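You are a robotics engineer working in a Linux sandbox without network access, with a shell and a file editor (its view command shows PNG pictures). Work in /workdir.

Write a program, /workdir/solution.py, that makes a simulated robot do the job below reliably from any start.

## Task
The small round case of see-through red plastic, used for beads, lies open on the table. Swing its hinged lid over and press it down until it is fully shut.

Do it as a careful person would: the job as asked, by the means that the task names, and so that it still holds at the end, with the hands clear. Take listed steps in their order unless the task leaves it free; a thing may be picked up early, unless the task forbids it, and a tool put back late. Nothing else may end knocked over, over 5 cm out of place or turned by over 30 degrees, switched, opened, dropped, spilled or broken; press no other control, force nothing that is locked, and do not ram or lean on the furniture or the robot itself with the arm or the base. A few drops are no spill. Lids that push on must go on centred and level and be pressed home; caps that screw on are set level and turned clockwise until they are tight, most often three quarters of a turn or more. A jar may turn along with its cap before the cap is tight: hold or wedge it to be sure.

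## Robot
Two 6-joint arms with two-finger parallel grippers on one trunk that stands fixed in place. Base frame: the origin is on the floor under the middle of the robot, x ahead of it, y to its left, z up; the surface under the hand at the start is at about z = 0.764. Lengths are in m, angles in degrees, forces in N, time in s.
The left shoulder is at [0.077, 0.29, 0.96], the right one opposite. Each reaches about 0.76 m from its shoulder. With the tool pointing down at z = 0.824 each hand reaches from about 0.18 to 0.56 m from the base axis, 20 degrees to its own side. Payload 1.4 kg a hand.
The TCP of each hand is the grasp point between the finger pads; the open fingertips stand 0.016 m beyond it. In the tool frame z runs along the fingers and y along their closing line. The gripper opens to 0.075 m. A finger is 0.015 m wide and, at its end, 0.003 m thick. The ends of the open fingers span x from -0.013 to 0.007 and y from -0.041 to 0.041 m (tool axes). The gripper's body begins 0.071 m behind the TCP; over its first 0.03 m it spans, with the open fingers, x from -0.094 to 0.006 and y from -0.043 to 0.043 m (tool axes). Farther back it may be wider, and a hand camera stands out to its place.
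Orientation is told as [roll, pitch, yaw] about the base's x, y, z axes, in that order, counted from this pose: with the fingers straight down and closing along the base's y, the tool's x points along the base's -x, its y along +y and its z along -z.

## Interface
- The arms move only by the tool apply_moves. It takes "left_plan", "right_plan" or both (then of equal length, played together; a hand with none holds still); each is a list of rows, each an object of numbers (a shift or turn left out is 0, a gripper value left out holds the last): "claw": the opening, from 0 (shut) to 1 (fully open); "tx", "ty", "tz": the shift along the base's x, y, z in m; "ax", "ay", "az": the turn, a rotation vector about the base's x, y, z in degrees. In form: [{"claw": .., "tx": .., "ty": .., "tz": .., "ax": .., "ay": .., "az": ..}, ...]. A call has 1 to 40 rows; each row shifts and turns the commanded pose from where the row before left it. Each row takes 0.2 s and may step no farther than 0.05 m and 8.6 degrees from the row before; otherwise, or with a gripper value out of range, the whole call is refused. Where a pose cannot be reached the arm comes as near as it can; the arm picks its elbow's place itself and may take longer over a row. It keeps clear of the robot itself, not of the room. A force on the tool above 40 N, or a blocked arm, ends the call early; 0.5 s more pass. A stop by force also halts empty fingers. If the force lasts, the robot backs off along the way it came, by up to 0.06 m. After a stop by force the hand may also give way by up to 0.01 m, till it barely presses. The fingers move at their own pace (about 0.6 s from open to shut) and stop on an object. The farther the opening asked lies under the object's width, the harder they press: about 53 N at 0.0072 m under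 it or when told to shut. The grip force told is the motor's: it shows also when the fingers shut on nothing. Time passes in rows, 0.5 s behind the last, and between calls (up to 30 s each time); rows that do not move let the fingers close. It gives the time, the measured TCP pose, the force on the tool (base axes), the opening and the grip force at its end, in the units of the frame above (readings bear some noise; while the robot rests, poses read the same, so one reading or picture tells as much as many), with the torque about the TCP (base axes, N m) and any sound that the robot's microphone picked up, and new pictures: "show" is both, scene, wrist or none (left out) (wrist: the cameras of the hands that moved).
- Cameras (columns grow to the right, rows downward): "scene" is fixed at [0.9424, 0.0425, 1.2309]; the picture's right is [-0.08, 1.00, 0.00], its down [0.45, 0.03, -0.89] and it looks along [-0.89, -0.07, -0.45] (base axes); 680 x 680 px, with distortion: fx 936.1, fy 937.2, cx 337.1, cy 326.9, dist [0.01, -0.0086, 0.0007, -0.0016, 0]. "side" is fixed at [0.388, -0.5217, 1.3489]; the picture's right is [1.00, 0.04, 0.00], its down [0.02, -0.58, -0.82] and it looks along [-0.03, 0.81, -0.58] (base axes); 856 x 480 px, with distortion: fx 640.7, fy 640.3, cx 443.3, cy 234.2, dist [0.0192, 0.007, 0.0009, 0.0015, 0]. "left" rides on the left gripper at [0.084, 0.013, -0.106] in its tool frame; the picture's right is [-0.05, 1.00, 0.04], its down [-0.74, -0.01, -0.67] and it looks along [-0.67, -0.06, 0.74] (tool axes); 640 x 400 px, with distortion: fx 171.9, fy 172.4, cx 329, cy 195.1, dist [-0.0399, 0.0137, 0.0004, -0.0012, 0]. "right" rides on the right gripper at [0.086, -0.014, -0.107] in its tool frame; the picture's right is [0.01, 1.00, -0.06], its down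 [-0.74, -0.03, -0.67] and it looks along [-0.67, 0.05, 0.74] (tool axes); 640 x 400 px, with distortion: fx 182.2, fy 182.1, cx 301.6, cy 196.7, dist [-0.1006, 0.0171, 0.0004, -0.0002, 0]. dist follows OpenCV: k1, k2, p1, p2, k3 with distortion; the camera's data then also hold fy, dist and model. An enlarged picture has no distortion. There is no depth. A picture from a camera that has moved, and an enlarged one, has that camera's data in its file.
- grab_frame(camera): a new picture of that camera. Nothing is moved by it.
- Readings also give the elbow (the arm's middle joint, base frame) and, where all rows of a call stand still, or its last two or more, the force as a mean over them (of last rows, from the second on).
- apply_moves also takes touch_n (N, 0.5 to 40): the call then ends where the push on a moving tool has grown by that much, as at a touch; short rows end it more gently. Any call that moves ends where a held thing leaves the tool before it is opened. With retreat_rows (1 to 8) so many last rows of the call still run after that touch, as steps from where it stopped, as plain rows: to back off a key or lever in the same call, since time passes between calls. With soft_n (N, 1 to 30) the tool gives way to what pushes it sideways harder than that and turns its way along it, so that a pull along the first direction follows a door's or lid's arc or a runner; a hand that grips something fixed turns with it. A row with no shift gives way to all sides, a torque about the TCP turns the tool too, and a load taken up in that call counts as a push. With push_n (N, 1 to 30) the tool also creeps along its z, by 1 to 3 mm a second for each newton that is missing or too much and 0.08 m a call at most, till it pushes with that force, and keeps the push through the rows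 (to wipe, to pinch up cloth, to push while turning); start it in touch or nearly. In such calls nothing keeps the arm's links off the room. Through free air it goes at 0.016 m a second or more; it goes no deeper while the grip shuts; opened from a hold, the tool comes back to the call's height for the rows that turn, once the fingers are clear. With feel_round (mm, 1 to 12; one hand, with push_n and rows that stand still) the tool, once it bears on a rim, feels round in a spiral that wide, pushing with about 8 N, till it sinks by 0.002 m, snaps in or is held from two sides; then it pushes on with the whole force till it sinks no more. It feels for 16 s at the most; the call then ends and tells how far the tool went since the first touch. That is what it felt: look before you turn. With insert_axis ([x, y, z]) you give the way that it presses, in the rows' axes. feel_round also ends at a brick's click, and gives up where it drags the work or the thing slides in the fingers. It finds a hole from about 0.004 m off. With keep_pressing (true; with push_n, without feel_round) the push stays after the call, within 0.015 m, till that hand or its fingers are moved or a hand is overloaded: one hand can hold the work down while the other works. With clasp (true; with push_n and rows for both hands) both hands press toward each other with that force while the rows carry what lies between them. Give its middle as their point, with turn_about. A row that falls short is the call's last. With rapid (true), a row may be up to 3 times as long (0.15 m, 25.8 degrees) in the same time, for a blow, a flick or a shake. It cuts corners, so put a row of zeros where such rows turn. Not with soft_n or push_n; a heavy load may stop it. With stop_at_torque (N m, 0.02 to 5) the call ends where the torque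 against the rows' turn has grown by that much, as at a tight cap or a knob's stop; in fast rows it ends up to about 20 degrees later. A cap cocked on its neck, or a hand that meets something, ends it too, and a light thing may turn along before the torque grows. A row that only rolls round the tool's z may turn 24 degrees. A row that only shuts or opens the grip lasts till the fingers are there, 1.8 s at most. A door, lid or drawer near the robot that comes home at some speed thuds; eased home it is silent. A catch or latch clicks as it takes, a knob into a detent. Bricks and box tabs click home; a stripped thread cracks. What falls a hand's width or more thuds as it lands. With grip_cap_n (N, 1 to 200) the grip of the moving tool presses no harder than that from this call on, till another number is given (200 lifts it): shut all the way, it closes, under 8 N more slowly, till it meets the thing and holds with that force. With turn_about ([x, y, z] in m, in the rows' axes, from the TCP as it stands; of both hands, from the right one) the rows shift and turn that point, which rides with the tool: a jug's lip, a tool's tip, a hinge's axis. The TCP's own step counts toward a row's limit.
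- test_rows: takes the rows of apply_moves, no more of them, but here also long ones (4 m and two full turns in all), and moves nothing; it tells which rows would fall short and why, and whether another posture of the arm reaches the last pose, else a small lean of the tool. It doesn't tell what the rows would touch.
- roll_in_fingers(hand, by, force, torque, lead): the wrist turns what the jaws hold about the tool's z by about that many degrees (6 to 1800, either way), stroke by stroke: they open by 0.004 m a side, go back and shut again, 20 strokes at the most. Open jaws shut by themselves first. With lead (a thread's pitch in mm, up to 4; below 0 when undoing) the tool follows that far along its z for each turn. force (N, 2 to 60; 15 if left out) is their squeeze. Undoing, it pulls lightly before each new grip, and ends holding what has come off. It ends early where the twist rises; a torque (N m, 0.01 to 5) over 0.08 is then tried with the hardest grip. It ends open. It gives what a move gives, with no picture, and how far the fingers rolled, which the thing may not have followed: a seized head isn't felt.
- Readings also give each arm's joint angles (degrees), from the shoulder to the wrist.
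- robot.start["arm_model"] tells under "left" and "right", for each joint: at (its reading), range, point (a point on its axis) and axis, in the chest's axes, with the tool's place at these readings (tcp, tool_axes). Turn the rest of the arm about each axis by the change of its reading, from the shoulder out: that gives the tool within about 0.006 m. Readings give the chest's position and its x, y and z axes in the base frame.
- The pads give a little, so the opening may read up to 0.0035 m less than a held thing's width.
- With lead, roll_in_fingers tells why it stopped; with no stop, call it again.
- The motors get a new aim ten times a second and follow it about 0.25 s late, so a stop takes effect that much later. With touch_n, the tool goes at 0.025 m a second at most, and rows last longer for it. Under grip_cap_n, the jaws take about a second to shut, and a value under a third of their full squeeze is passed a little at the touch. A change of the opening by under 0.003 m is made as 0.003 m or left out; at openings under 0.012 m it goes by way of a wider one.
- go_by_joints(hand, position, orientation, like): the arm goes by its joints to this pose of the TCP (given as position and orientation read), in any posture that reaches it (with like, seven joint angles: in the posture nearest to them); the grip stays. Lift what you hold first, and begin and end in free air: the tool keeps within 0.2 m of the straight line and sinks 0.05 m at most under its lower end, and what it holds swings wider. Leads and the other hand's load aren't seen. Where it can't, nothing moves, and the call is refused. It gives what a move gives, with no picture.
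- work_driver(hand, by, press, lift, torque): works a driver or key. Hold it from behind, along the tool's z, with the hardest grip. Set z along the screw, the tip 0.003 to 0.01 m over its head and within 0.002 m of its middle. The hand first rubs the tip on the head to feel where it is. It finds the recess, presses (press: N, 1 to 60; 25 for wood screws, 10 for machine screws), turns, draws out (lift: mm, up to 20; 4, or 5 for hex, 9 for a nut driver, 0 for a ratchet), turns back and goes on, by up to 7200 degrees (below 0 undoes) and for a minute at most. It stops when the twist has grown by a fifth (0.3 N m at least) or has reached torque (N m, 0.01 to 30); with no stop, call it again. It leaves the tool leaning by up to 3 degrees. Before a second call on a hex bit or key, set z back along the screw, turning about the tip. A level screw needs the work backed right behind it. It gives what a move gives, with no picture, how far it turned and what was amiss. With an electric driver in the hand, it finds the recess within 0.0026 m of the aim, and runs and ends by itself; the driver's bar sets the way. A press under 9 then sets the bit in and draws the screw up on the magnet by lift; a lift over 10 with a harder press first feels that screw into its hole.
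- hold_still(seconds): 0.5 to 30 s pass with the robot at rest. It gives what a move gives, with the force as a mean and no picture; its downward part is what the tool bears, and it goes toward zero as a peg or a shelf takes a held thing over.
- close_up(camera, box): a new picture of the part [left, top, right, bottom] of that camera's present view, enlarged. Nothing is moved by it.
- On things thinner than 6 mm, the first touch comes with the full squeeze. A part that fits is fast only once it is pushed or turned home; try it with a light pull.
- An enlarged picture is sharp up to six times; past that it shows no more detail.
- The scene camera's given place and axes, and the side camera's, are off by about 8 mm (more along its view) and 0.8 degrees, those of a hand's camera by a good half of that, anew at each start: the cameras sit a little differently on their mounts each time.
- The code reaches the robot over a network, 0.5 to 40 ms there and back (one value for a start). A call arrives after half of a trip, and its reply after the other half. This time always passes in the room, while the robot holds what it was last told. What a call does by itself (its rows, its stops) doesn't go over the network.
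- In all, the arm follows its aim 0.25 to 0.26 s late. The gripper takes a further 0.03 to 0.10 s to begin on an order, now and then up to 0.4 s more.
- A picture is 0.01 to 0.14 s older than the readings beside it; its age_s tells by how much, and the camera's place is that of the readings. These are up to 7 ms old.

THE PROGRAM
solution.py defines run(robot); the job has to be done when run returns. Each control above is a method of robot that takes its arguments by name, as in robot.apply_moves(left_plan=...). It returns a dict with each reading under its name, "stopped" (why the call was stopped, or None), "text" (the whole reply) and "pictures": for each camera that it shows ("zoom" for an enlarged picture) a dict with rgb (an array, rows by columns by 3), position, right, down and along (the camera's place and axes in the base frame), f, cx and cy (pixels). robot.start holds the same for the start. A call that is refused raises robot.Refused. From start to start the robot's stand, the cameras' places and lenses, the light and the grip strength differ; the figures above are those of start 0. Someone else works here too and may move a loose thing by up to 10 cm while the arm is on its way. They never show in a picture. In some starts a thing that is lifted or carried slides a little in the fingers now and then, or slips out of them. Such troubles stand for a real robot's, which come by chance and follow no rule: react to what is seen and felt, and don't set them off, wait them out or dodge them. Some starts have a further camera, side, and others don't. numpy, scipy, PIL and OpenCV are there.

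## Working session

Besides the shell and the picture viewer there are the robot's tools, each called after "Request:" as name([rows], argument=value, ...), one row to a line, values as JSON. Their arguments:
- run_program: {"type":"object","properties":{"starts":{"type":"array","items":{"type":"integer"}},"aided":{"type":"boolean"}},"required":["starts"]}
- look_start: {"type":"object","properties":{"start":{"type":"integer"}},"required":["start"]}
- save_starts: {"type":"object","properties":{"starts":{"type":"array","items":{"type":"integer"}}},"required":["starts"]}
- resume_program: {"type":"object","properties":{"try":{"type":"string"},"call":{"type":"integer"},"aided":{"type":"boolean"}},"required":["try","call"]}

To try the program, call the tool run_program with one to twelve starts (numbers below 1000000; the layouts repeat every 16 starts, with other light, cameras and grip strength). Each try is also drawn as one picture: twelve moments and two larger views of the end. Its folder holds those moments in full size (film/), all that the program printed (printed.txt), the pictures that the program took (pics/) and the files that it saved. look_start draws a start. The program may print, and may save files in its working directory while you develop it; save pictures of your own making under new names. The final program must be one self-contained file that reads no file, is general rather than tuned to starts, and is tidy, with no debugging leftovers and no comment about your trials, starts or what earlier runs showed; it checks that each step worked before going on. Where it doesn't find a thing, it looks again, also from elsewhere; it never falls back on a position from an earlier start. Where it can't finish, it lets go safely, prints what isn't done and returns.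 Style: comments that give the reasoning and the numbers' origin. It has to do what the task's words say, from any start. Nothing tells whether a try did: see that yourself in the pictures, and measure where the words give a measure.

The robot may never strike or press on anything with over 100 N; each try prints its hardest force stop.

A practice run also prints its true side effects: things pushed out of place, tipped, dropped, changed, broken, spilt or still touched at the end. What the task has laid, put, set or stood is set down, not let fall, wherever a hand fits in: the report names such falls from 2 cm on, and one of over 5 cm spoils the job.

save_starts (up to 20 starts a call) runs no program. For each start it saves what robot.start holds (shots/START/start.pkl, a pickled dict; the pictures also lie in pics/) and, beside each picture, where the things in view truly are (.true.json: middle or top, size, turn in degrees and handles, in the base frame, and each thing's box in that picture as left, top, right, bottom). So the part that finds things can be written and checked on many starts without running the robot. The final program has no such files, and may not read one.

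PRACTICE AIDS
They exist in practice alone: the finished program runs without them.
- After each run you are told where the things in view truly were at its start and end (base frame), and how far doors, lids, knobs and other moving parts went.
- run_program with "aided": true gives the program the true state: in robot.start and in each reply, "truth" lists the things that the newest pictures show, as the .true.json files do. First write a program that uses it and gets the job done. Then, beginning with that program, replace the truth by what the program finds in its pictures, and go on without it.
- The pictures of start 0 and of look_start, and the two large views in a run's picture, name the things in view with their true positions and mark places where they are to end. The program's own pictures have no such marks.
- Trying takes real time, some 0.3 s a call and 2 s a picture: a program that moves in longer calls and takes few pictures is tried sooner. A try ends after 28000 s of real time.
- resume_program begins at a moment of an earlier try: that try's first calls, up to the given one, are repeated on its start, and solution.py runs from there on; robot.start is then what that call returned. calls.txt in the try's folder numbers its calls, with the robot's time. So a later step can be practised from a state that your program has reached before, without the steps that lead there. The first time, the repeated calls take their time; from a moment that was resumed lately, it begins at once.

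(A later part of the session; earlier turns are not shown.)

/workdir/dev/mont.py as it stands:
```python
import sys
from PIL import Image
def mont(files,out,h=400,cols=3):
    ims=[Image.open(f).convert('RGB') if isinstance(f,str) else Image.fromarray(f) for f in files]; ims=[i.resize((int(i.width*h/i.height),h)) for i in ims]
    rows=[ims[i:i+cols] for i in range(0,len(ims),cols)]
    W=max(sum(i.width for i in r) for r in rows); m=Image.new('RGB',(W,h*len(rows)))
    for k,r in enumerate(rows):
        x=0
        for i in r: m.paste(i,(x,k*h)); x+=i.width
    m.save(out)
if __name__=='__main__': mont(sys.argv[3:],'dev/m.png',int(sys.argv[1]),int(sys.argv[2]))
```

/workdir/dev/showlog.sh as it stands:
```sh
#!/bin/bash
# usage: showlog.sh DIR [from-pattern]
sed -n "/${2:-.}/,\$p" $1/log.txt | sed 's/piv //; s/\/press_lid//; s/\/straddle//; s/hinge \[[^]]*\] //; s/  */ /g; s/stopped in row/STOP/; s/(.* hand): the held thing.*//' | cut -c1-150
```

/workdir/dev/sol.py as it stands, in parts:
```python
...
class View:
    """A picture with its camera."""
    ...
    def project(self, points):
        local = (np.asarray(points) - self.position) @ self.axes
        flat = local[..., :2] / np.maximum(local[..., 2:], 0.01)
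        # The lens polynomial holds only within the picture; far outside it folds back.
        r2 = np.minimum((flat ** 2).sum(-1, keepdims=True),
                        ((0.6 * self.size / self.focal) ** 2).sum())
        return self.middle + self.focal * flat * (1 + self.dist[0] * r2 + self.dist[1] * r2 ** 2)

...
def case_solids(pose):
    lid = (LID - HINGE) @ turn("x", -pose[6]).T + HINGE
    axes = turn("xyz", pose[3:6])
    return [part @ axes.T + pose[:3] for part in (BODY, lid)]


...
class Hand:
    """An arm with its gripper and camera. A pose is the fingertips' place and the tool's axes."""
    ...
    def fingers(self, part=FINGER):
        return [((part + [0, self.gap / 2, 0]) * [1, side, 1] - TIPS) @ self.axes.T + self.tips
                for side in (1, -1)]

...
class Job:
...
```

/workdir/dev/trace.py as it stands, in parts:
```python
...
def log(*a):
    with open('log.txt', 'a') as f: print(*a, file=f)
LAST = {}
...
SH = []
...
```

Request:
run_program(starts=[32,33,34,35,36,37,38,39], aided=true)

```text
start 32: the program ran to its end; ended at 40 s after 30 calls; force stops 0; side effects: none; picture: runs/012_start32/film.png
truly, at the start (base frame, m): bead case lid middle [0.488, -0.01, 0.873], turned to 125.0 degrees (shut 0.0, open 130.0); round bead case middle [0.488, -0.008, 0.802], turned -88.0 degrees; wooden bead middle [0.489, -0.024, 0.774], turned -78.0 degrees; white paper sheet middle [0.598, 0.155, 0.764], its own corners [[0.45, 0.251, 0.764], [0.468, 0.036, 0.764], [0.746, 0.059, 0.764], [0.728, 0.274, 0.764]], 100% lying open; white paper strip middle [0.52, -0.383, 0.764], its own corners [[0.463, -0.243, 0.764], [0.452, -0.518, 0.764], [0.577, -0.522, 0.764], [0.588, -0.248, 0.764]], 100% lying open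; teaspoon middle [0.588, 0.015, 0.771], turned 4.0 degrees; sponge middle [0.577, 0.335, 0.78]; plywood gift tag middle [0.486, 0.448, 0.765], turned -121.0 degrees
truly, at the end (base frame, m): bead case lid middle [0.491, -0.033, 0.822], turned to -0.0 degrees (shut 0.0, open 130.0); round bead case middle [0.49, -0.008, 0.802], turned -88.0 degrees; wooden bead middle [0.492, -0.024, 0.775], turned -99.0 degrees; teaspoon middle [0.588, 0.015, 0.771], turned 4.0 degrees; gem bowl middle [0.694, -0.089, 0.803], turned -113.0 degrees; plywood gift tag middle [0.486, 0.448, 0.765], turned -121.0 degrees; white paper sheet middle [0.598, 0.155, 0.764], its own corners [[0.45, 0.251, 0.764], [0.468, 0.036, 0.764], [0.746, 0.059, 0.764], [0.728, 0.274, 0.764]], 100% lying open; sponge middle [0.577, 0.335, 0.78]; white paper strip middle [0.52, -0.383, 0.764], its own corners [[0.463, -0.243, 0.764], [0.452, -0.518, 0.764], [0.577, -0.522, 0.764], [0.588, -0.248, 0.764]], 100% lying open; ink pad lid middle [0.472, 0.616, 0.78], turned to -0.0 degrees (shut 0.0, open 180.0)
truly, parts that move: bead case lid turns from 0 (shut) to 130 (open) degrees: 125 at the start, -0 to 125 on the way, -0 at the end; ink pad lid turns from 0 (shut) to 180 (open) degrees: -0 at the start, -0 to -0 on the way, -0 at the end
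The catch clicked.
Done: the lid is shut (seen at 0.2 degrees).

start 33: the program ran to its end; ended at 42 s after 32 calls; force stops 0; side effects: none; picture: runs/012_start33/film.png
truly, at the start (base frame, m): bead case lid middle [0.541, 0.012, 0.864], turned to 130.0 degrees (shut 0.0, open 130.0); round bead case middle [0.541, 0.01, 0.793], turned -89.0 degrees; wooden bead middle [0.541, -0.006, 0.765], turned -79.0 degrees; sponge middle [0.585, 0.346, 0.77]; white paper strip middle [0.568, -0.364, 0.754], its own corners [[0.512, -0.224, 0.754], [0.498, -0.499, 0.754], [0.623, -0.505, 0.754], [0.637, -0.23, 0.754]], 100% lying open; white paper sheet middle [0.653, 0.172, 0.754], its own corners [[0.506, 0.27, 0.754], [0.521, 0.055, 0.754], [0.8, 0.074, 0.754], [0.784, 0.29, 0.754]], 100% lying open; teaspoon middle [0.64, 0.032, 0.761], turned 3.0 degrees
truly, at the end (base frame, m): bead case lid middle [0.541, -0.016, 0.813], turned to -0.0 degrees (shut 0.0, open 130.0); round bead case middle [0.54, 0.009, 0.793], turned -87.0 degrees; wooden bead middle [0.541, -0.006, 0.765], turned -75.0 degrees; teaspoon middle [0.64, 0.032, 0.761], turned 3.0 degrees; gem bowl middle [0.748, -0.083, 0.793], turned -110.0 degrees; white paper sheet middle [0.653, 0.172, 0.754], its own corners [[0.506, 0.27, 0.754], [0.521, 0.055, 0.754], [0.8, 0.074, 0.754], [0.784, 0.29, 0.754]], 100% lying open; sponge middle [0.585, 0.346, 0.77]; white paper strip middle [0.568, -0.364, 0.754], its own corners [[0.512, -0.224, 0.754], [0.498, -0.499, 0.754], [0.623, -0.505, 0.754], [0.637, -0.23, 0.754]], 100% lying open; plywood gift tag middle [0.585, 0.471, 0.755], turned -120.0 degrees; heart print vase middle [0.745, -0.323, 0.827], turned -80.0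 degrees
truly, parts that move: bead case lid turns from 0 (shut) to 130 (open) degrees: 130 at the start, -0 to 130 on the way, -0 at the end
The catch clicked.
Done: the lid is shut (seen at -0.3 degrees).

start 34: the program ran to its end; ended at 41 s after 31 calls; force stops 0; side effects: none; picture: runs/012_start34/film.png
truly, at the start (base frame, m): bead case lid middle [0.542, -0.078, 0.863], turned to 121.1 degrees (shut 0.0, open 130.0); round bead case middle [0.543, -0.075, 0.792], turned -96.0 degrees; sponge middle [0.561, 0.259, 0.769]; white paper strip middle [0.523, -0.45, 0.753], its own corners [[0.486, -0.303, 0.753], [0.438, -0.574, 0.753], [0.561, -0.596, 0.753], [0.609, -0.325, 0.753]], 100% lying open; white paper sheet middle [0.674, 0.072, 0.753], its own corners [[0.54, 0.188, 0.753], [0.529, -0.028, 0.753], [0.807, -0.043, 0.753], [0.819, 0.173, 0.753]], 100% lying open; teaspoon middle [0.644, -0.065, 0.76], turned -4.0 degrees
truly, at the end (base frame, m): bead case lid middle [0.541, -0.099, 0.812], turned to -0.0 degrees (shut 0.0, open 130.0); round bead case middle [0.543, -0.074, 0.792], turned -95.0 degrees; teaspoon middle [0.644, -0.065, 0.76], turned -4.0 degrees; gem bowl middle [0.744, -0.16, 0.792], turned -101.0 degrees; white paper sheet middle [0.674, 0.072, 0.753], its own corners [[0.54, 0.188, 0.753], [0.529, -0.028, 0.753], [0.807, -0.043, 0.753], [0.819, 0.173, 0.753]], 100% lying open; sponge middle [0.561, 0.259, 0.769]; white paper strip middle [0.523, -0.45, 0.753], its own corners [[0.486, -0.303, 0.753], [0.438, -0.574, 0.753], [0.561, -0.596, 0.753], [0.609, -0.325, 0.753]], 100% lying open; plywood gift tag middle [0.598, 0.408, 0.755], turned -50.0 degrees
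truly, parts that move: bead case lid turns from 0 (shut) to 130 (open) degrees: 121.1 at the start, -0 to 121.1 on the way, -0 at the end
The catch clicked.
Done: the lid is shut (seen at -0.1 degrees).

start 35: the program ran to its end; ended at 40 s after 31 calls; force stops 0; side effects: none; picture: runs/012_start35/film.png
truly, at the start (base frame, m): bead case lid middle [0.506, 0.068, 0.875], turned to 118.8 degrees (shut 0.0, open 130.0); round bead case middle [0.506, 0.072, 0.805], turned -83.0 degrees; sponge middle [0.474, 0.423, 0.782]; white paper sheet middle [0.601, 0.245, 0.766], its own corners [[0.445, 0.327, 0.766], [0.482, 0.115, 0.766], [0.757, 0.162, 0.766], [0.72, 0.375, 0.766]], 100% lying open; teaspoon middle [0.603, 0.104, 0.773], turned 9.0 degrees; plywood gift tag middle [0.427, 0.556, 0.768], turned -131.0 degrees; white paper strip middle [0.57, -0.298, 0.766], its own corners [[0.501, -0.164, 0.766], [0.514, -0.438, 0.766], [0.639, -0.432, 0.766], [0.626, -0.157, 0.766]], 100% lying open
truly, at the end (base frame, m): bead case lid middle [0.508, 0.047, 0.825], turned to -0.0 degrees (shut 0.0, open 130.0); round bead case middle [0.506, 0.072, 0.805], turned -84.0 degrees; teaspoon middle [0.603, 0.104, 0.773], turned 9.0 degrees; white paper sheet middle [0.601, 0.245, 0.766], its own corners [[0.445, 0.327, 0.766], [0.482, 0.115, 0.766], [0.757, 0.162, 0.766], [0.72, 0.375, 0.766]], 100% lying open; sponge middle [0.474, 0.423, 0.782]; white paper strip middle [0.57, -0.298, 0.766], its own corners [[0.501, -0.164, 0.766], [0.514, -0.438, 0.766], [0.639, -0.432, 0.766], [0.626, -0.157, 0.766]], 100% lying open; gem bowl middle [0.731, 0.008, 0.805], turned -96.0 degrees; paint dish middle [0.809, 0.161, 0.779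], turned -105.0 degrees
truly, parts that move: bead case lid turns from 0 (shut) to 130 (open) degrees: 118.8 at the start, -0 to 118.8 on the way, -0 at the end
The catch clicked.
Done: the lid is shut (seen at -0.4 degrees).

start 36: the program ran to its end; ended at 40 s after 31 calls; force stops 0; side effects: none; picture: runs/012_start36/film.png
truly, at the start (base frame, m): bead case lid middle [0.482, -0.029, 0.869], turned to 117.6 degrees (shut 0.0, open 130.0); round bead case middle [0.482, -0.023, 0.799], turned -90.0 degrees; wooden bead middle [0.483, -0.039, 0.77], turned -80.0 degrees; sponge middle [0.49, 0.325, 0.776]; white paper sheet middle [0.599, 0.136, 0.76], its own corners [[0.454, 0.237, 0.76], [0.464, 0.022, 0.76], [0.743, 0.034, 0.76], [0.733, 0.25, 0.76]], 100% lying open; teaspoon middle [0.582, -0.004, 0.767], turned 2.0 degrees; white paper strip middle [0.499, -0.399, 0.76], its own corners [[0.448, -0.257, 0.76], [0.426, -0.531, 0.76], [0.551, -0.541, 0.76], [0.572, -0.266, 0.76]], 100% lying open; plywood gift tag middle [0.483, 0.43, 0.761], turned -72.0 degrees; gem bowl middle [0.697, -0.086, 0.799], turned -92.0 degrees
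truly, at the end (base frame, m): bead case lid middle [0.483, -0.051, 0.818], turned to -0.0 degrees (shut 0.0, open 130.0); round bead case middle [0.482, -0.026, 0.799], turned -88.0 degrees; wooden bead middle [0.483, -0.042, 0.77], turned -76.0 degrees; sponge middle [0.49, 0.325, 0.776]; teaspoon middle [0.582, -0.004, 0.767], turned 2.0 degrees; plywood gift tag middle [0.483, 0.43, 0.761], turned -72.0 degrees; gem bowl middle [0.697, -0.086, 0.799], turned -92.0 degrees; white paper sheet middle [0.599, 0.136, 0.76], its own corners [[0.454, 0.237, 0.76], [0.464, 0.022, 0.76], [0.743, 0.034, 0.76], [0.733, 0.25, 0.76]], 100% lying open; white paper strip middle [0.499, -0.399, 0.76], its own corners [[0.448, -0.257, 0.76], [0.426, -0.531, 0.76], [0.551, -0.541, 0.76], [0.572, -0.266, 0.76]], 100% lying open; ink pad lid middle [0.491, 0.601, 0.776], turned to -0.0 degrees (shut 0.0, open 180.0)
truly, parts that move: bead case lid turns from 0 (shut) to 130 (open) degrees: 117.6 at the start, -0 to 117.6 on the way, -0 at the end; ink pad lid turns from 0 (shut) to 180 (open) degrees: -0 at the start, -0 to -0 on the way, -0 at the end
The catch clicked.
Done: the lid is shut (seen at 0.0 degrees).

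start 37: the program ran to its end; ended at 41 s after 31 calls; force stops 0; side effects: none; picture: runs/012_start37/film.png
truly, at the start (base frame, m): bead case lid middle [0.517, -0.011, 0.863], turned to 125.0 degrees (shut 0.0, open 130.0); round bead case middle [0.517, -0.01, 0.792], turned -90.0 degrees; white paper strip middle [0.538, -0.385, 0.753], its own corners [[0.485, -0.243, 0.753], [0.466, -0.518, 0.753], [0.591, -0.526, 0.753], [0.609, -0.252, 0.753]], 100% lying open; white paper sheet middle [0.631, 0.15, 0.753], its own corners [[0.486, 0.251, 0.753], [0.498, 0.035, 0.753], [0.777, 0.05, 0.753], [0.765, 0.266, 0.753]], 100% lying open
truly, at the end (base frame, m): bead case lid middle [0.517, -0.035, 0.812], turned to -0.0 degrees (shut 0.0, open 130.0); round bead case middle [0.517, -0.01, 0.792], turned -90.0 degrees; teaspoon middle [0.622, -0.01, 0.76], turned -8.0 degrees; gem bowl middle [0.718, -0.121, 0.793], turned -36.0 degrees; white paper sheet middle [0.631, 0.15, 0.753], its own corners [[0.486, 0.251, 0.753], [0.498, 0.035, 0.753], [0.777, 0.05, 0.753], [0.765, 0.266, 0.753]], 100% lying open; white paper strip middle [0.538, -0.385, 0.753], its own corners [[0.485, -0.243, 0.753], [0.466, -0.518, 0.753], [0.591, -0.526, 0.753], [0.609, -0.252, 0.753]], 100% lying open; sponge middle [0.615, 0.323, 0.77]; plywood gift tag middle [0.582, 0.45, 0.755], turned -95.0 degrees
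truly, parts that move: bead case lid turns from 0 (shut) to 130 (open) degrees: 125 at the start, -0 to 125 on the way, -0 at the end
The catch clicked.
Done: the lid is shut (seen at 0.3 degrees).

start 38: the program ran to its end; ended at 40 s after 31 calls; force stops 0; side effects: none; picture: runs/012_start38/film.png
truly, at the start (base frame, m): bead case lid middle [0.514, -0.025, 0.87], turned to 115.0 degrees (shut 0.0, open 130.0); round bead case middle [0.514, -0.018, 0.8], turned -96.0 degrees; white paper strip middle [0.497, -0.392, 0.761], its own corners [[0.456, -0.247, 0.761], [0.415, -0.519, 0.761], [0.539, -0.537, 0.761], [0.579, -0.265, 0.761]], 100% lying open; teaspoon middle [0.616, -0.008, 0.768], turned -4.0 degrees
truly, at the end (base frame, m): bead case lid middle [0.512, -0.043, 0.82], turned to -0.0 degrees (shut 0.0, open 130.0); round bead case middle [0.514, -0.018, 0.8], turned -96.0 degrees; teaspoon middle [0.616, -0.008, 0.768], turned -4.0 degrees; gem bowl middle [0.714, -0.117, 0.8], turned -77.0 degrees; white paper sheet middle [0.645, 0.13, 0.761], its own corners [[0.511, 0.244, 0.761], [0.5, 0.029, 0.761], [0.779, 0.015, 0.761], [0.789, 0.231, 0.761]], 100% lying open; sponge middle [0.586, 0.336, 0.777]; plywood gift tag middle [0.54, 0.446, 0.763], turned -124.0 degrees; white paper strip middle [0.497, -0.392, 0.761], its own corners [[0.456, -0.247, 0.761], [0.415, -0.519, 0.761], [0.539, -0.537, 0.761], [0.579, -0.265, 0.761]], 100% lying open
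truly, parts that move: bead case lid turns from 0 (shut) to 130 (open) degrees: 115 at the start, -0 to 115 on the way, -0 at the end
The catch clicked.
Done: the lid is shut (seen at 0.1 degrees).

start 39: the program ran to its end; ended at 39 s after 30 calls; force stops 0; side effects: none; picture: runs/012_start39/film.png
truly, at the start (base frame, m): bead case lid middle [0.52, -0.041, 0.866], turned to 125.0 degrees (shut 0.0, open 130.0); round bead case middle [0.52, -0.04, 0.795], turned -95.0 degrees; white paper strip middle [0.509, -0.416, 0.757], its own corners [[0.469, -0.27, 0.757], [0.426, -0.542, 0.757], [0.549, -0.561, 0.757], [0.592, -0.29, 0.757]], 100% lying open; teaspoon middle [0.622, -0.029, 0.764], turned -3.0 degrees; white paper sheet middle [0.649, 0.11, 0.757], its own corners [[0.513, 0.222, 0.757], [0.506, 0.006, 0.757], [0.785, -0.003, 0.757], [0.791, 0.213, 0.757]], 100% lying open
truly, at the end (base frame, m): bead case lid middle [0.524, -0.063, 0.815], turned to -0.0 degrees (shut 0.0, open 130.0); round bead case middle [0.524, -0.038, 0.795], turned -90.0 degrees; teaspoon middle [0.622, -0.029, 0.764], turned -3.0 degrees; gem bowl middle [0.735, -0.108, 0.796], turned -95.0 degrees; white paper sheet middle [0.649, 0.11, 0.757], its own corners [[0.513, 0.222, 0.757], [0.506, 0.006, 0.757], [0.785, -0.003, 0.757], [0.791, 0.213, 0.757]], 100% lying open; plywood gift tag middle [0.558, 0.414, 0.758], turned -142.0 degrees; white paper strip middle [0.509, -0.416, 0.757], its own corners [[0.469, -0.27, 0.757], [0.426, -0.542, 0.757], [0.549, -0.561, 0.757], [0.592, -0.29, 0.757]], 100% lying open; sponge middle [0.604, 0.315, 0.773]
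truly, parts that move: bead case lid turns from 0 (shut) to 130 (open) degrees: 125 at the start, -0 to 125 on the way, -0 at the end
The catch clicked.
Done: the lid is shut (seen at -0.1 degrees).
```

```bash
cd /workdir && python dev/stats.py 012 | sed 's/  */ /g'; grep -h -B1 GBJ runs/012_start3[2-4]/log.txt | cut -c1-100
```

```text
start32 r 35 share 0.83 shift [2.4] 1.8 lids [124.4 52.4 52.4 17. 4.4 0.2] seat [ 2.4 -0.4 -14.8] h 2.7 ['0.068 0.0*'] tilt 0 dyaw 0.0 STOP 
start33 r 42 share 0.9 shift [2.4] 2.2 lids [129.5 39.5 39.4 -32.6 4.7 -0.3] seat [ 3.5 -2.7 -17.2] h -1.4 ['0.0688 8.0*'] tilt 0 dyaw 2.0 
start34 r 35 share 0.87 shift [3.5] 2.4 lids [120.2 54.9 55.1 21.6 4.4 -0.1] seat [ 2.3 -0.6 -16. ] h 0.2 ['0.0677 12.9*'] tilt 0 dyaw 1.0 
start35 l 35 share 0.84 shift [6.7] 2.7 lids [117.9 42.1 42.6 15.7 4.5 -0.4] seat [ 0.7 -0.9 -15.7] h 1.4 ['0.0697 18.1*'] tilt 1 dyaw -1.0 
start36 r 35 share 0.92 shift [3.3] 4.0 lids [116.9 65. 65.2 34.7 14.5 0. ] seat [ 1.8 -1.6 -17.4] h -6.2 ['0.0704 21.3*'] tilt 1 dyaw 2.0 
start37 r 35 share 0.9 shift [2.1] 2.1 lids [124.1 52.5 52.8 22.6 4.3 0.3] seat [ 1.7 -1.2 -15.8] h -2.8 ['0.0699 12.2*'] tilt 0 dyaw 0.0 
start38 r 35 share 0.89 shift [3.5] 2.2 lids [114.7 51.7 51.8 25.2 4.3 0.1] seat [ 1.6 -0.8 -16.2] h -3.4 ['0.0696 13.1*'] tilt 0 dyaw 0.0 
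start39 r 35 share 0.86 shift [2.2] 4.8 lids [124.3 47.3 47.4 19.8 4.4 -0.1] seat [ 1.3 -1.9 -16.2] h 0.6 ['0.0676 0.0*'] tilt 0 dyaw 5.0 STOP 
approach r 6.5 [387.8 -11.2 963.1] F [-4.1 -6.8 -3. ] gap 0.075 0.1 lid 125.0 piv [0.488, -0.008, 0.
GBJ 7.2 [388.5 -11.8 963.3] [-0.1 -0.1  0.   0.   0.   0.  -0.1] None
--
approach r 6.5 [454.2  -3.6 964.1] F [-7.2 -7.2 -4.2] gap 0.0751 0.0 lid 130.0 piv [0.541, 0.01, 0.8
GBJ 7.2 [454.3  -3.1 965.1] [ 0.   0.   0.  -0.1  0.   0.   0. ] None
--
approach r 7.3 [468.2 -54.  964.3] F [-7.4 -6.9 -1.6] gap 0.0751 0.0 lid 121.1 piv [0.543, -0.075, 0
GBJ 8.1 [468.2 -53.9 964.2] [0. 0. 0. 0. 0. 0. 0.] None
```

```bash
cd /workdir && for s in 36 32 39; do echo == $s; dev/showlog.sh runs/012_start$s hover | head -n -2; done; dev/showlog.sh runs/012_start33 hover | head -6; python dev/mont.py 380 3 $(ls runs/012_start33/pics/*zoom.png | tail -3) $(ls runs/012_start36/pics/*zoom.png | tail -3)
```

```text
== 36
hover r 21.7 [474.8 -32.7 906.2] F [2.2 2.9 1.8] gap 0.073 0.0 lid 65.0 [0.482, -0.023, 0.838] yaw -90.0 tilt 0 
 look 0.97 lean 35 ang [ 0. 3.8 -0.5 65.2] tips [ 0.3 1.6 53. ] lag [-0.1 1. 7.2]
sink_to r 24.3 [476.2 -34.3 853.3] F [-1.3 0.8 2. ] gap 0.073 0.2 lid 33.8 [0.482, -0.023, 0.838] yaw -90.0 tilt 0 
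 look 0.93 lean 35 ang [ 0.1 3.8 -0.9 34.7] tips [ 3.3 -1.1 0.9] lag [1.7 1. 7.3]
sink_to r 25.8 [473.9 -33.6 835.7] F [0.1 0.2 2.3] gap 0.073 0.0 lid 13.7 [0.482, -0.023, 0.838] yaw -90.0 tilt 0 
 look 0.93 lean 35 ang [ 0.7 3.8 -0.4 14.5] tips [ 1.8 -1.6 -17.4] lag [2.6 0.6 7.6]
bear_down r 26.9 [472.3 -33.7 834.5] F [-2.7 -1.6 2.3] gap 0.073 0.1 lid 12.5 [0.482, -0.023, 0.838] yaw -90.0 tilt 0 
bear_down r 28.2 [468.4 -33.1 829.7] F [3.5 2.7 4.3] gap 0.0732 1.7 lid 3.6 [0.48, -0.026, 0.838] yaw -89.0 tilt 1 
bear_down r 29.8 [469.2 -33.6 827.3] F [-1.4 0. 8.4] gap 0.0736 3.5 lid 2.8 [0.481, -0.026, 0.838] yaw -89.0 tilt 1 
grip r 31.1 [470.2 -33.3 827.7] F [-2.9 -1.2 8.5] gap 0.0704 21.3 lid -0.0 [0.482, -0.027, 0.838] yaw -89.0 tilt 0 click 
bear_down r 32.4 [470.9 -32.8 828.6] F [-5. -1.8 6.5] gap 0.0704 21.1 lid -0.0 [0.482, -0.026, 0.838] yaw -88.0 tilt 0 
release/let_go r 33.8 [471.7 -31.5 829.9] F [0. 0. 0.1] gap 0.075 0.0 lid -0.0 [0.482, -0.026, 0.838] yaw -88.0 tilt 0 
let_go r 35.5 [469. -34.4 849.5] F [ 6.2 4.9 -1.8] gap 0.075 0.0 lid -0.0 [0.482, -0.026, 0.838] yaw -88.0 tilt 0 
 look 0.92 lean 35 ang [0.7 3.3 1.8 0. ] tips [-4.1 1.5 -6.2] lag [-2.1 -1.7 -9.1]
== 32
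hover r 21.9 [488. -2.7 914.6] F [-3.9 -2.2 0.8] gap 0.073 0.1 lid 52.2 [0.488, -0.008, 0.842] yaw -88.0 tilt 0 
 look 0.95 lean 35 ang [ 1.7 -0.7 1.2 52.4] tips [ 0.2 1. 52.3] lag [0.5 0.1 6.5]
sink_to r 24.4 [488. -2.7 861.9] F [0.8 0.2 2.2] gap 0.073 0.1 lid 16.7 [0.488, -0.008, 0.842] yaw -88.0 tilt 0 
 look 0.83 lean 35 ang [ 2. -0.6 1.4 17. ] tips [ 1.2 -0.5 -0.9] lag [0.6 1. 6.1]
sink_to r 25.7 [487.7 -1.5 848. ] F [1.5 0.1 4.6] gap 0.073 0.2 lid 4.1 [0.488, -0.008, 0.842] yaw -88.0 tilt 0 
 look 0.85 lean 35 ang [ 1.4 -1.1 1.2 4.4] tips [ 2.4 -0.4 -14.8] lag [1.5 1.9 8.4]
bear_down r 27.1 [486.3 -3.6 845.3] F [2.8 1.6 1.9] gap 0.073 1.2 lid 4.1 [0.488, -0.008, 0.842] yaw -88.0 tilt 0 
bear_down r 28.5 [485.2 -3. 843.8] F [-2.6 -3. 4.7] gap 0.0732 0.5 lid 3.9 [0.488, -0.008, 0.842] yaw -88.0 tilt 0 
bear_down r 30.0 [484.5 -2.4 842.2] F [-1.5 -1.4 8.9] gap 0.0734 2.5 lid 3.7 [0.488, -0.008, 0.842] yaw -88.0 tilt 0 
grip r 32.4 [489.6 -0.1 850.2] F [-1.2 -1.1 10.1] gap 0.068 0.0 lid -0.0 [0.49, -0.008, 0.842] yaw -88.0 tilt 0 click STOP 3 
release/let_go r 33.9 [489.3 0.2 850.1] F [ 1.1 1.2 -0.2] gap 0.075 0.0 lid -0.0 [0.49, -0.008, 0.842] yaw -88.0 tilt 0 
let_go r 35.6 [484. -3.1 866.7] F [-0.3 0. -1.7] gap 0.075 0.1 lid -0.0 [0.49, -0.008, 0.842] yaw -88.0 tilt 0 
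 look 0.89 lean 35 ang [ 2. -1.2 1.6 0.2] tips [-3.6 -2.2 2.7] lag [ -6.1 -3.3 -13.7]
== 39
hover r 22.3 [523.2 -41.9 901.6] F [0. 0. 2.3] gap 0.0728 0.1 lid 47.0 [0.52, -0.04, 0.835] yaw -95.0 tilt 0 
 look 0.93 lean 35 ang [-0.7 0.9 -5.3 47.4] tips [ 1.2 0.3 53.4] lag [ 1. -0.7 8. ]
sink_to r 24.8 [523.8 -41. 847.6] F [2.6 2.2 2.2] gap 0.0728 0.0 lid 19.1 [0.52, -0.04, 0.835] yaw -95.0 tilt 0 
 look 0.93 lean 35 ang [-0.8 1. -5.4 19.8] tips [ 2.7 -0.3 -0.8] lag [2.8 0.4 7.4]
sink_to r 26.1 [521.4 -40.4 832.3] F [1.8 1.5 2.4] gap 0.0728 0.4 lid 4.1 [0.521, -0.04, 0.835] yaw -95.0 tilt 0 
 look 0.9 lean 35 ang [-0.7 1.2 -4.8 4.4] tips [ 1.3 -1.9 -16.2] lag [2.9 0.3 8.3]
bear_down r 27.2 [521.1 -41.4 830.7] F [-1.9 -1.5 2. ] gap 0.0732 0.7 lid 4.1 [0.52, -0.04, 0.835] yaw -95.0 tilt 0 
bear_down r 28.6 [520.5 -41.1 830.1] F [-0.3 -0.6 5.3] gap 0.0732 1.0 lid 3.9 [0.52, -0.04, 0.835] yaw -95.0 tilt 0 
bear_down r 30.1 [520. -40.9 828.4] F [-4. -3. 9.6] gap 0.0736 3.2 lid 3.7 [0.521, -0.04, 0.835] yaw -95.0 tilt 0 
grip r 31.6 [526.1 -38.5 833.3] F [-0.8 -0.5 10. ] gap 0.0676 0.0 lid -0.0 [0.525, -0.036, 0.835] yaw -93.0 tilt 0 click STOP 3 
release/let_go r 33.2 [523.9 -38.9 832.4] F [-1.9 -1.7 0.1] gap 0.0748 0.2 lid -0.0 [0.526, -0.036, 0.835] yaw -93.0 tilt 0 
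let_go r 34.9 [519.4 -42. 850. ] F [-2.1 -1. -2.5] gap 0.0748 0.0 lid -0.0 [0.524, -0.038, 0.835] yaw -90.0 tilt 0 
 look 0.86 lean 35 ang [ 0.1 1.3 -0.2 -0.1] tips [-5.9 -4. 0.6] lag [ -7.3 -3.8 -13.5]
hover r 22.0 [543.1 7.6 900.6] F [-5.2 -3.1 0.6] gap 0.0729 0.1 lid 38.9 [0.541, 0.01, 0.832] yaw -89.0 tilt 0 
 look 0.97 lean 42 ang [ 1.2 2.2 -0.2 39.4] tips [-0. 2. 56.5] lag [0.5 1.2 9.9]
sink_to r 24.7 [543.7 7.4 845.9] F [-0.4 0.2 2.7] gap 0.0729 0.1 lid 21.2 [0.541, 0.01, 0.832] yaw -89.0 tilt 0 
 look 0.9 lean 42 ang [ 1.9 1.6 -0.2 -32.6] tips [2.6 1.2 0.7] lag [ 1.1 2.9 11.6]
sink_to r 26.3 [543.4 5.2 828. ] F [1. 0.7 1.8] gap 0.0729 0.1 lid 4.1 [0.541, 0.01, 0.832] yaw -89.0 tilt 0 
 look 0.93 lean 42 ang [ 0.7 1.5 -0.5 4.7] tips [ 3.5 -2.7 -17.2] lag [ 3.7 2. 11.5]
```

View /workdir/dev/m.png

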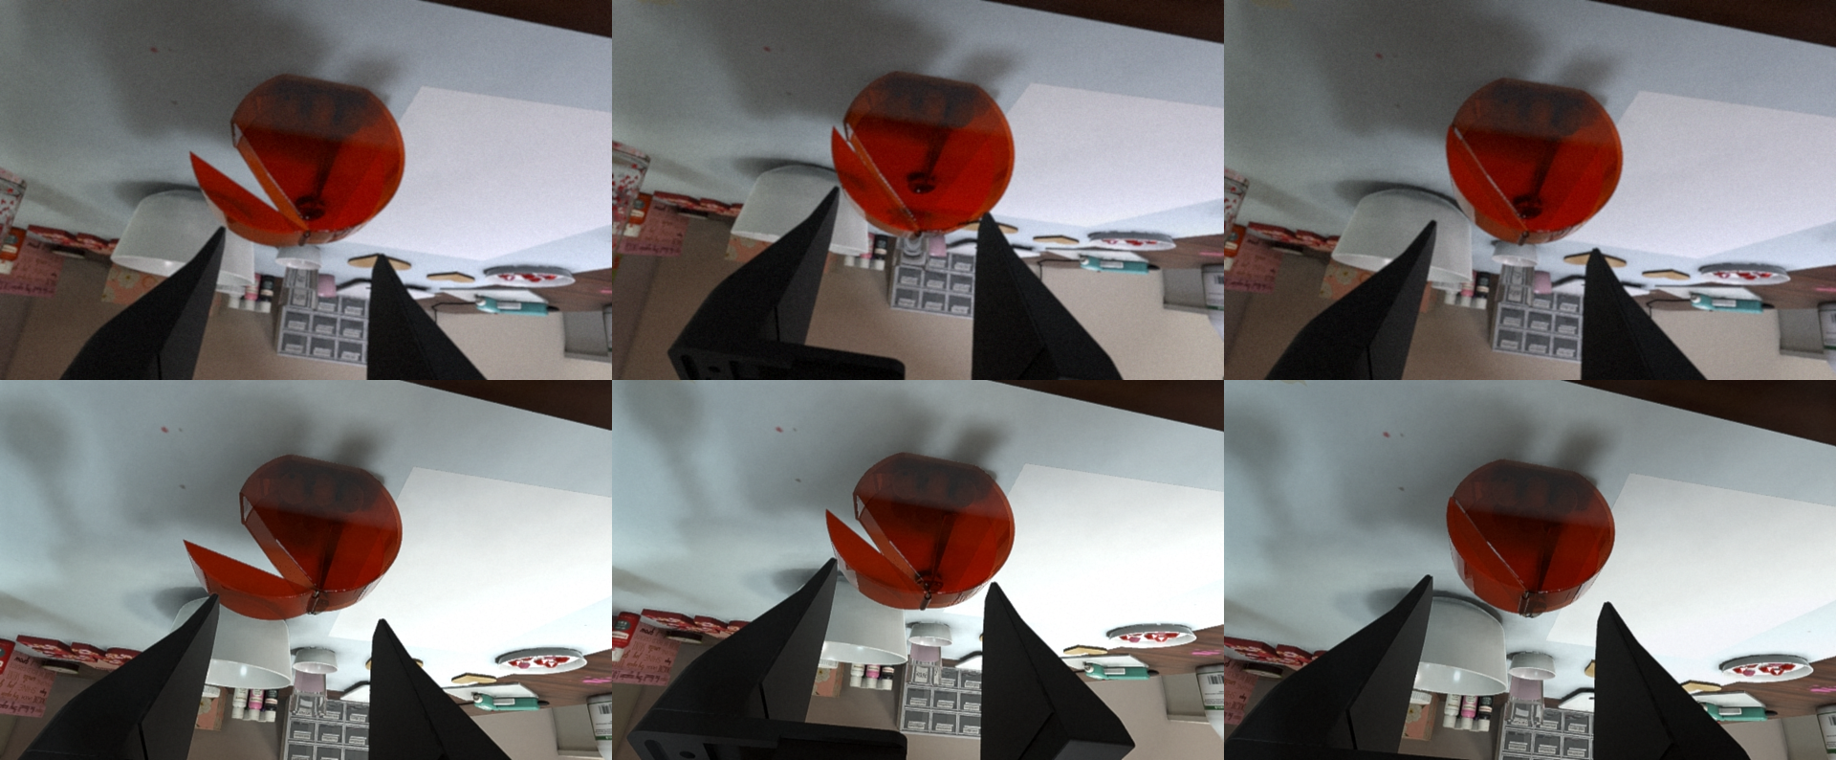

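```bash
cd /workdir && ls runs/012_start36/pics | tr '\n' ' '; cat runs/012_start36/pics/$(ls runs/012_start36/pics | grep zoom.json | head -1); sed -n 1,14p runs/012_start36/calls.txt | cut -c1-220; head -8 runs/012_start36/log.txt | cut -c1-160
```

```text
000_left.json 000_left.png 000_right.json 000_right.png 000_scene.json 000_scene.png 000_side.json 000_side.png 001_scene.json 001_scene.png 009_zoom.json 009_zoom.png 010_zoom.json 010_zoom.png 014_zoom.json 014_zoom.png 018_zoom.json 018_zoom.png 020_zoom.json 020_zoom.png 022_zoom.json 022_zoom.png 025_zoom.json 025_zoom.png 034_zoom.json 034_zoom.png {"position": [0.2611, -0.0281, 1.005], "right": [-0.1412, 0.9856, -0.0923], "down": [0.3437, 0.1363, 0.9292], "along": [0.9284, 0.0995, -0.3581], "f": 511.8, "cx": 329.7, "cy": 221.1, "age_s": 0.038}1 0.1 s grab_frame
2 4.5 s apply_moves
3 4.6 s test_rows
4 6.3 s apply_moves
5 7.1 s go_by_joints
6 8.4 s apply_moves
7 9.6 s apply_moves
8 9.6 s close_up
9 9.8 s close_up
10 10.2 s test_rows
11 12.3 s apply_moves
12 12.4 s close_up
13 16.9 s apply_moves
14 19.4 s apply_moves
clear_way/choose_hand l 4.5 [ 288.   279.5 1009. ] F [ 3.6 -1.3  2.2] gap 0.075 0.1 lid 117.6 piv [0.482, -0.023, 0.838] yaw -90.0 tilt 0  
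approach r 6.3 [388.1 -18.5 962.8] F [-4.4 -5.6 -3. ] gap 0.075 0.1 lid 117.6 piv [0.482, -0.023, 0.838] yaw -90.0 tilt 0  
GBJ 7.1 [388.  -18.4 962.8] [ 0.1  0.   0.   0.   0.  -0.1  0. ] None
grip/approach r 8.4 [389.2 -17.2 963.9] F [-2.7 -3.5 -1.2] gap 0.068 0.2 lid 117.6 piv [0.482, -0.023, 0.838] yaw -90.0 tilt 0  
grip/approach r 9.6 [389.7 -16.7 964.2] F [-0.2 -1.1  0.4] gap 0.073 0.0 lid 117.6 piv [0.482, -0.023, 0.838] yaw -90.0 tilt 0  
   look 0.94 lean 35 hinge [481.9 -34.  838.3] ang [ -1.    4.1  -0.6 117.3] tips [-87.3  16.4 109.9] lag [-1.2 -1.2  1.3]
swing_lid r 12.3 [478.7 -38.9 915.9] F [0.1 0.1 2.5] gap 0.073 0.0 lid 117.6 piv [0.482, -0.023, 0.838] yaw -90.0 tilt 0  
   look 0.97 lean 35 hinge [479.1 -32.3 836.5] ang [ -1.    3.9  -0.8 116.9] tips [ 3.9 -6.8 63.2] lag [1.1 1.4 7.4]
```

```bash
cd /workdir && cat >> dev/trace.py <<'E'
import pickle
SNAPS = []
_cu, _cal = Hand.close_up, Hand.calibrate
def close_up(s, *a):
    v = _cu(s, *a)
    SNAPS.append(dict(side=s.side, tips=s.tips, axes=s.axes, gap=s.gap, err=s.camera_error, truth=dict(LAST),
        pic=dict(rgb=v.rgb.astype(np.uint8), position=v.position, right=v.axes[:, 0], down=v.axes[:, 1], along=v.axes[:, 2], f=v.focal[0], cx=v.middle[0], cy=v.middle[1])))
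    return v
def calibrate(s):
    SH.clear()
    try: _cal(s)
    finally: log('   CAL', np.round(SH, 2).tolist(), None if s.camera_error is None else s.camera_error * 1000)
Hand.close_up, Hand.calibrate = close_up, calibrate
_look2 = Job.look
def look2(s, *a, **k):
    before = dict(case=s.case, hinge=s.hinge, measured=s.measured, k=k)
    try: return _look2(s, *a, **k)
    finally: SNAPS[-1].update(before=before, case=s.case)
Job.look = look2
_run2 = run
def run(robot):
    try: _run2(robot)
    finally: pickle.dump(SNAPS, open('snaps.pkl', 'wb'))
E
cat dev/sol.py dev/trace.py > solution.py; python -c "import solution"
cat > dev/overlay.py <<'E'
import sys,pickle; sys.path.insert(0,'dev')
from sol import *; from mont import mont
def hand_of(s):
    h=Hand.__new__(Hand); h.tips,h.axes,h.gap=s['tips'],s['axes'],s['gap']; return h
def draw(s,err=None,case=None,K=2):
    v=View(s['pic']); h=hand_of(s)
    if s['err'] is None and err is not None: v.position=v.position-h.axes@err
    im=cv2.resize((255*(s['pic']['rgb']/255.)**0.7).astype(np.uint8),None,fx=K,fy=K,interpolation=cv2.INTER_CUBIC)
    case=s.get('case') if case is None else case
    for col,ss in (((0,255,0),h.fingers()),((0,255,255),case_solids(case) if case is not None else [])):
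        for so in ss:
            cv2.polylines(im,[(cv2.convexHull(((v.project(so)+.5)*K-.5).astype(np.float32))*16).astype(np.int32)],True,col,1,cv2.LINE_AA,4)
    return im
if __name__=='__main__':
    S=pickle.load(open(sys.argv[1]+'/snaps.pkl','rb'))
    mont([draw(S[int(i)],S[-1]['err']) for i in sys.argv[2:]],'dev/m.png',600,2)
E
```

```text
(no output)
```

Request:
run_program(starts=[36,33], aided=true)

```text
start 36: the program ran to its end; ended at 40 s after 31 calls; force stops 0; side effects: none; picture: runs/013_start36/film.png
truly, at the start (base frame, m): bead case lid middle [0.482, -0.029, 0.869], turned to 117.6 degrees (shut 0.0, open 130.0); round bead case middle [0.482, -0.023, 0.799], turned -90.0 degrees; wooden bead middle [0.483, -0.039, 0.77], turned -80.0 degrees; sponge middle [0.49, 0.325, 0.776]; white paper sheet middle [0.599, 0.136, 0.76], its own corners [[0.454, 0.237, 0.76], [0.464, 0.022, 0.76], [0.743, 0.034, 0.76], [0.733, 0.25, 0.76]], 100% lying open; teaspoon middle [0.582, -0.004, 0.767], turned 2.0 degrees; white paper strip middle [0.499, -0.399, 0.76], its own corners [[0.448, -0.257, 0.76], [0.426, -0.531, 0.76], [0.551, -0.541, 0.76], [0.572, -0.266, 0.76]], 100% lying open; plywood gift tag middle [0.483, 0.43, 0.761], turned -72.0 degrees; gem bowl middle [0.697, -0.086, 0.799], turned -92.0 degrees
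truly, at the end (base frame, m): bead case lid middle [0.482, -0.049, 0.818], turned to -0.0 degrees (shut 0.0, open 130.0); round bead case middle [0.482, -0.024, 0.799], turned -90.0 degrees; wooden bead middle [0.482, -0.04, 0.77], turned -77.0 degrees; teaspoon middle [0.582, -0.004, 0.767], turned 2.0 degrees; sponge middle [0.49, 0.325, 0.776]; plywood gift tag middle [0.483, 0.43, 0.761], turned -72.0 degrees; gem bowl middle [0.697, -0.086, 0.799], turned -92.0 degrees; white paper sheet middle [0.599, 0.136, 0.76], its own corners [[0.454, 0.237, 0.76], [0.464, 0.022, 0.76], [0.743, 0.034, 0.76], [0.733, 0.25, 0.76]], 100% lying open; white paper strip middle [0.499, -0.399, 0.76], its own corners [[0.448, -0.257, 0.76], [0.426, -0.531, 0.76], [0.551, -0.541, 0.76], [0.572, -0.266, 0.76]], 100% lying open; ink pad lid middle [0.491, 0.601, 0.776], turned to -0.0 degrees (shut 0.0, open 180.0)
truly, parts that move: bead case lid turns from 0 (shut) to 130 (open) degrees: 117.6 at the start, -0 to 117.6 on the way, -0 at the end; ink pad lid turns from 0 (shut) to 180 (open) degrees: -0 at the start, -0 to -0 on the way, -0 at the end
The catch clicked.
Done: the lid is shut (seen at 0.1 degrees).

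start 33: the program ran to its end; ended at 42 s after 32 calls; force stops 0; side effects: none; picture: runs/013_start33/film.png
truly, at the start (base frame, m): bead case lid middle [0.541, 0.012, 0.864], turned to 130.0 degrees (shut 0.0, open 130.0); round bead case middle [0.541, 0.01, 0.793], turned -89.0 degrees; wooden bead middle [0.541, -0.006, 0.765], turned -79.0 degrees; sponge middle [0.585, 0.346, 0.77]; white paper strip middle [0.568, -0.364, 0.754], its own corners [[0.512, -0.224, 0.754], [0.498, -0.499, 0.754], [0.623, -0.505, 0.754], [0.637, -0.23, 0.754]], 100% lying open; white paper sheet middle [0.653, 0.172, 0.754], its own corners [[0.506, 0.27, 0.754], [0.521, 0.055, 0.754], [0.8, 0.074, 0.754], [0.784, 0.29, 0.754]], 100% lying open; teaspoon middle [0.64, 0.032, 0.761], turned 3.0 degrees
truly, at the end (base frame, m): bead case lid middle [0.541, -0.016, 0.813], turned to -0.0 degrees (shut 0.0, open 130.0); round bead case middle [0.54, 0.009, 0.793], turned -88.0 degrees; wooden bead middle [0.541, -0.006, 0.764], turned -77.0 degrees; teaspoon middle [0.64, 0.032, 0.761], turned 3.0 degrees; gem bowl middle [0.748, -0.083, 0.793], turned -110.0 degrees; white paper sheet middle [0.653, 0.172, 0.754], its own corners [[0.506, 0.27, 0.754], [0.521, 0.055, 0.754], [0.8, 0.074, 0.754], [0.784, 0.29, 0.754]], 100% lying open; sponge middle [0.585, 0.346, 0.77]; white paper strip middle [0.568, -0.364, 0.754], its own corners [[0.512, -0.224, 0.754], [0.498, -0.499, 0.754], [0.623, -0.505, 0.754], [0.637, -0.23, 0.754]], 100% lying open; plywood gift tag middle [0.585, 0.471, 0.755], turned -120.0 degrees; heart print vase middle [0.745, -0.323, 0.827], turned -80.0 degrees
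truly, parts that move: bead case lid turns from 0 (shut) to 130 (open) degrees: 130 at the start, -0 to 130 on the way, -0 at the end
The catch clicked.
Done: the lid is shut (seen at -0.0 degrees).
```

```bash
cd /workdir && python dev/stats.py 013 | sed 's/  */ /g'; grep CAL runs/013*/log.txt; python dev/overlay.py runs/013_start36 0 6
```

```text
start33 r 42 share 0.91 shift [2.7] 2.1 lids [-51.2 34.7 34.7 21.9 4.7 -0. ] seat [ 2.2 -1.5 -15.4] h -3.3 ['0.0699 16.3*'] tilt 0 dyaw 1.0 
start36 r 35 share 0.93 shift [3.3] 2.3 lids [117. 55.1 55.2 22.2 4.7 0.1] seat [ 2.1 -1.8 -14.4] h -0.0 ['0.07 11.0*'] tilt 0 dyaw 0.0 
runs/013_start33/log.txt:   CAL [1.0] [ 0.4 -0.2 -2.4]
runs/013_start36/log.txt:   CAL [1.0] [ 8.  -2.1 -3.9]
```

View /workdir/dev/m.png

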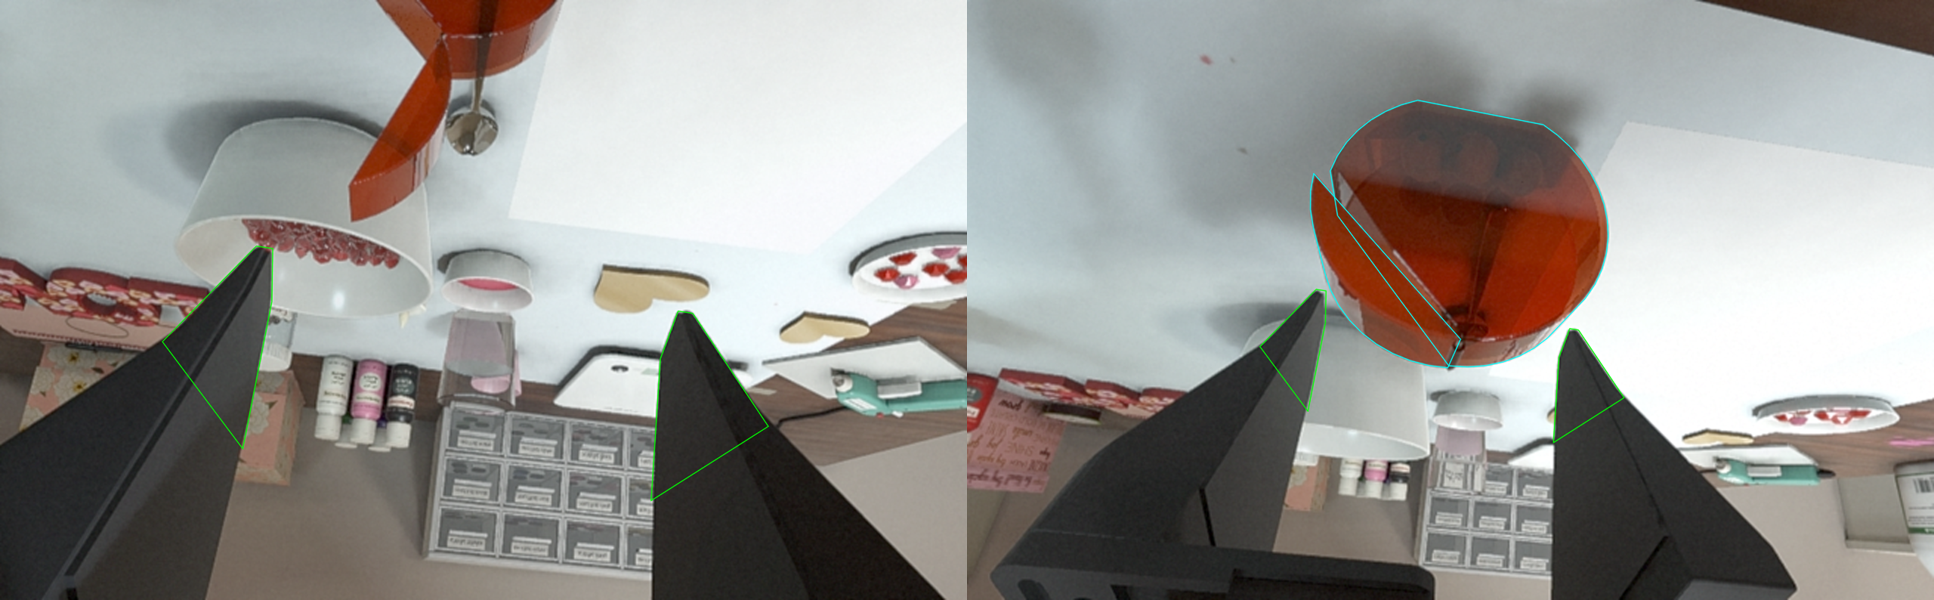

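Request:
save_starts(starts=[17,18,22,25,26,28,31,32,33,34,35,36,37,38,39])

```text
shots/17: start.pkl, pics/000_scene.true.json, pics/000_right.true.json, pics/000_left.true.json, pics/000_side.true.json
shots/18: start.pkl, pics/000_scene.true.json, pics/000_right.true.json, pics/000_left.true.json, pics/000_side.true.json
shots/22: start.pkl, pics/000_scene.true.json, pics/000_right.true.json, pics/000_left.true.json, pics/000_side.true.json
shots/25: start.pkl, pics/000_scene.true.json, pics/000_right.true.json, pics/000_left.true.json, pics/000_side.true.json
shots/26: start.pkl, pics/000_scene.true.json, pics/000_right.true.json, pics/000_left.true.json, pics/000_side.true.json
shots/28: start.pkl, pics/000_scene.true.json, pics/000_right.true.json, pics/000_left.true.json, pics/000_side.true.json
shots/31: start.pkl, pics/000_scene.true.json, pics/000_right.true.json, pics/000_left.true.json, pics/000_side.true.json
shots/32: start.pkl, pics/000_scene.true.json, pics/000_right.true.json, pics/000_left.true.json, pics/000_side.true.json
shots/33: start.pkl, pics/000_scene.true.json, pics/000_right.true.json, pics/000_left.true.json, pics/000_side.true.json
shots/34: start.pkl, pics/000_scene.true.json, pics/000_right.true.json, pics/000_left.true.json, pics/000_side.true.json
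shots/35: start.pkl, pics/000_scene.true.json, pics/000_right.true.json, pics/000_left.true.json, pics/000_side.true.json
shots/36: start.pkl, pics/000_scene.true.json, pics/000_right.true.json, pics/000_left.true.json, pics/000_side.true.json
shots/37: start.pkl, pics/000_scene.true.json, pics/000_right.true.json, pics/000_left.true.json, pics/000_side.true.json
shots/38: start.pkl, pics/000_scene.true.json, pics/000_right.true.json, pics/000_left.true.json, pics/000_side.true.json
shots/39: start.pkl, pics/000_scene.true.json, pics/000_right.true.json, pics/000_left.true.json, pics/000_side.true.json
```

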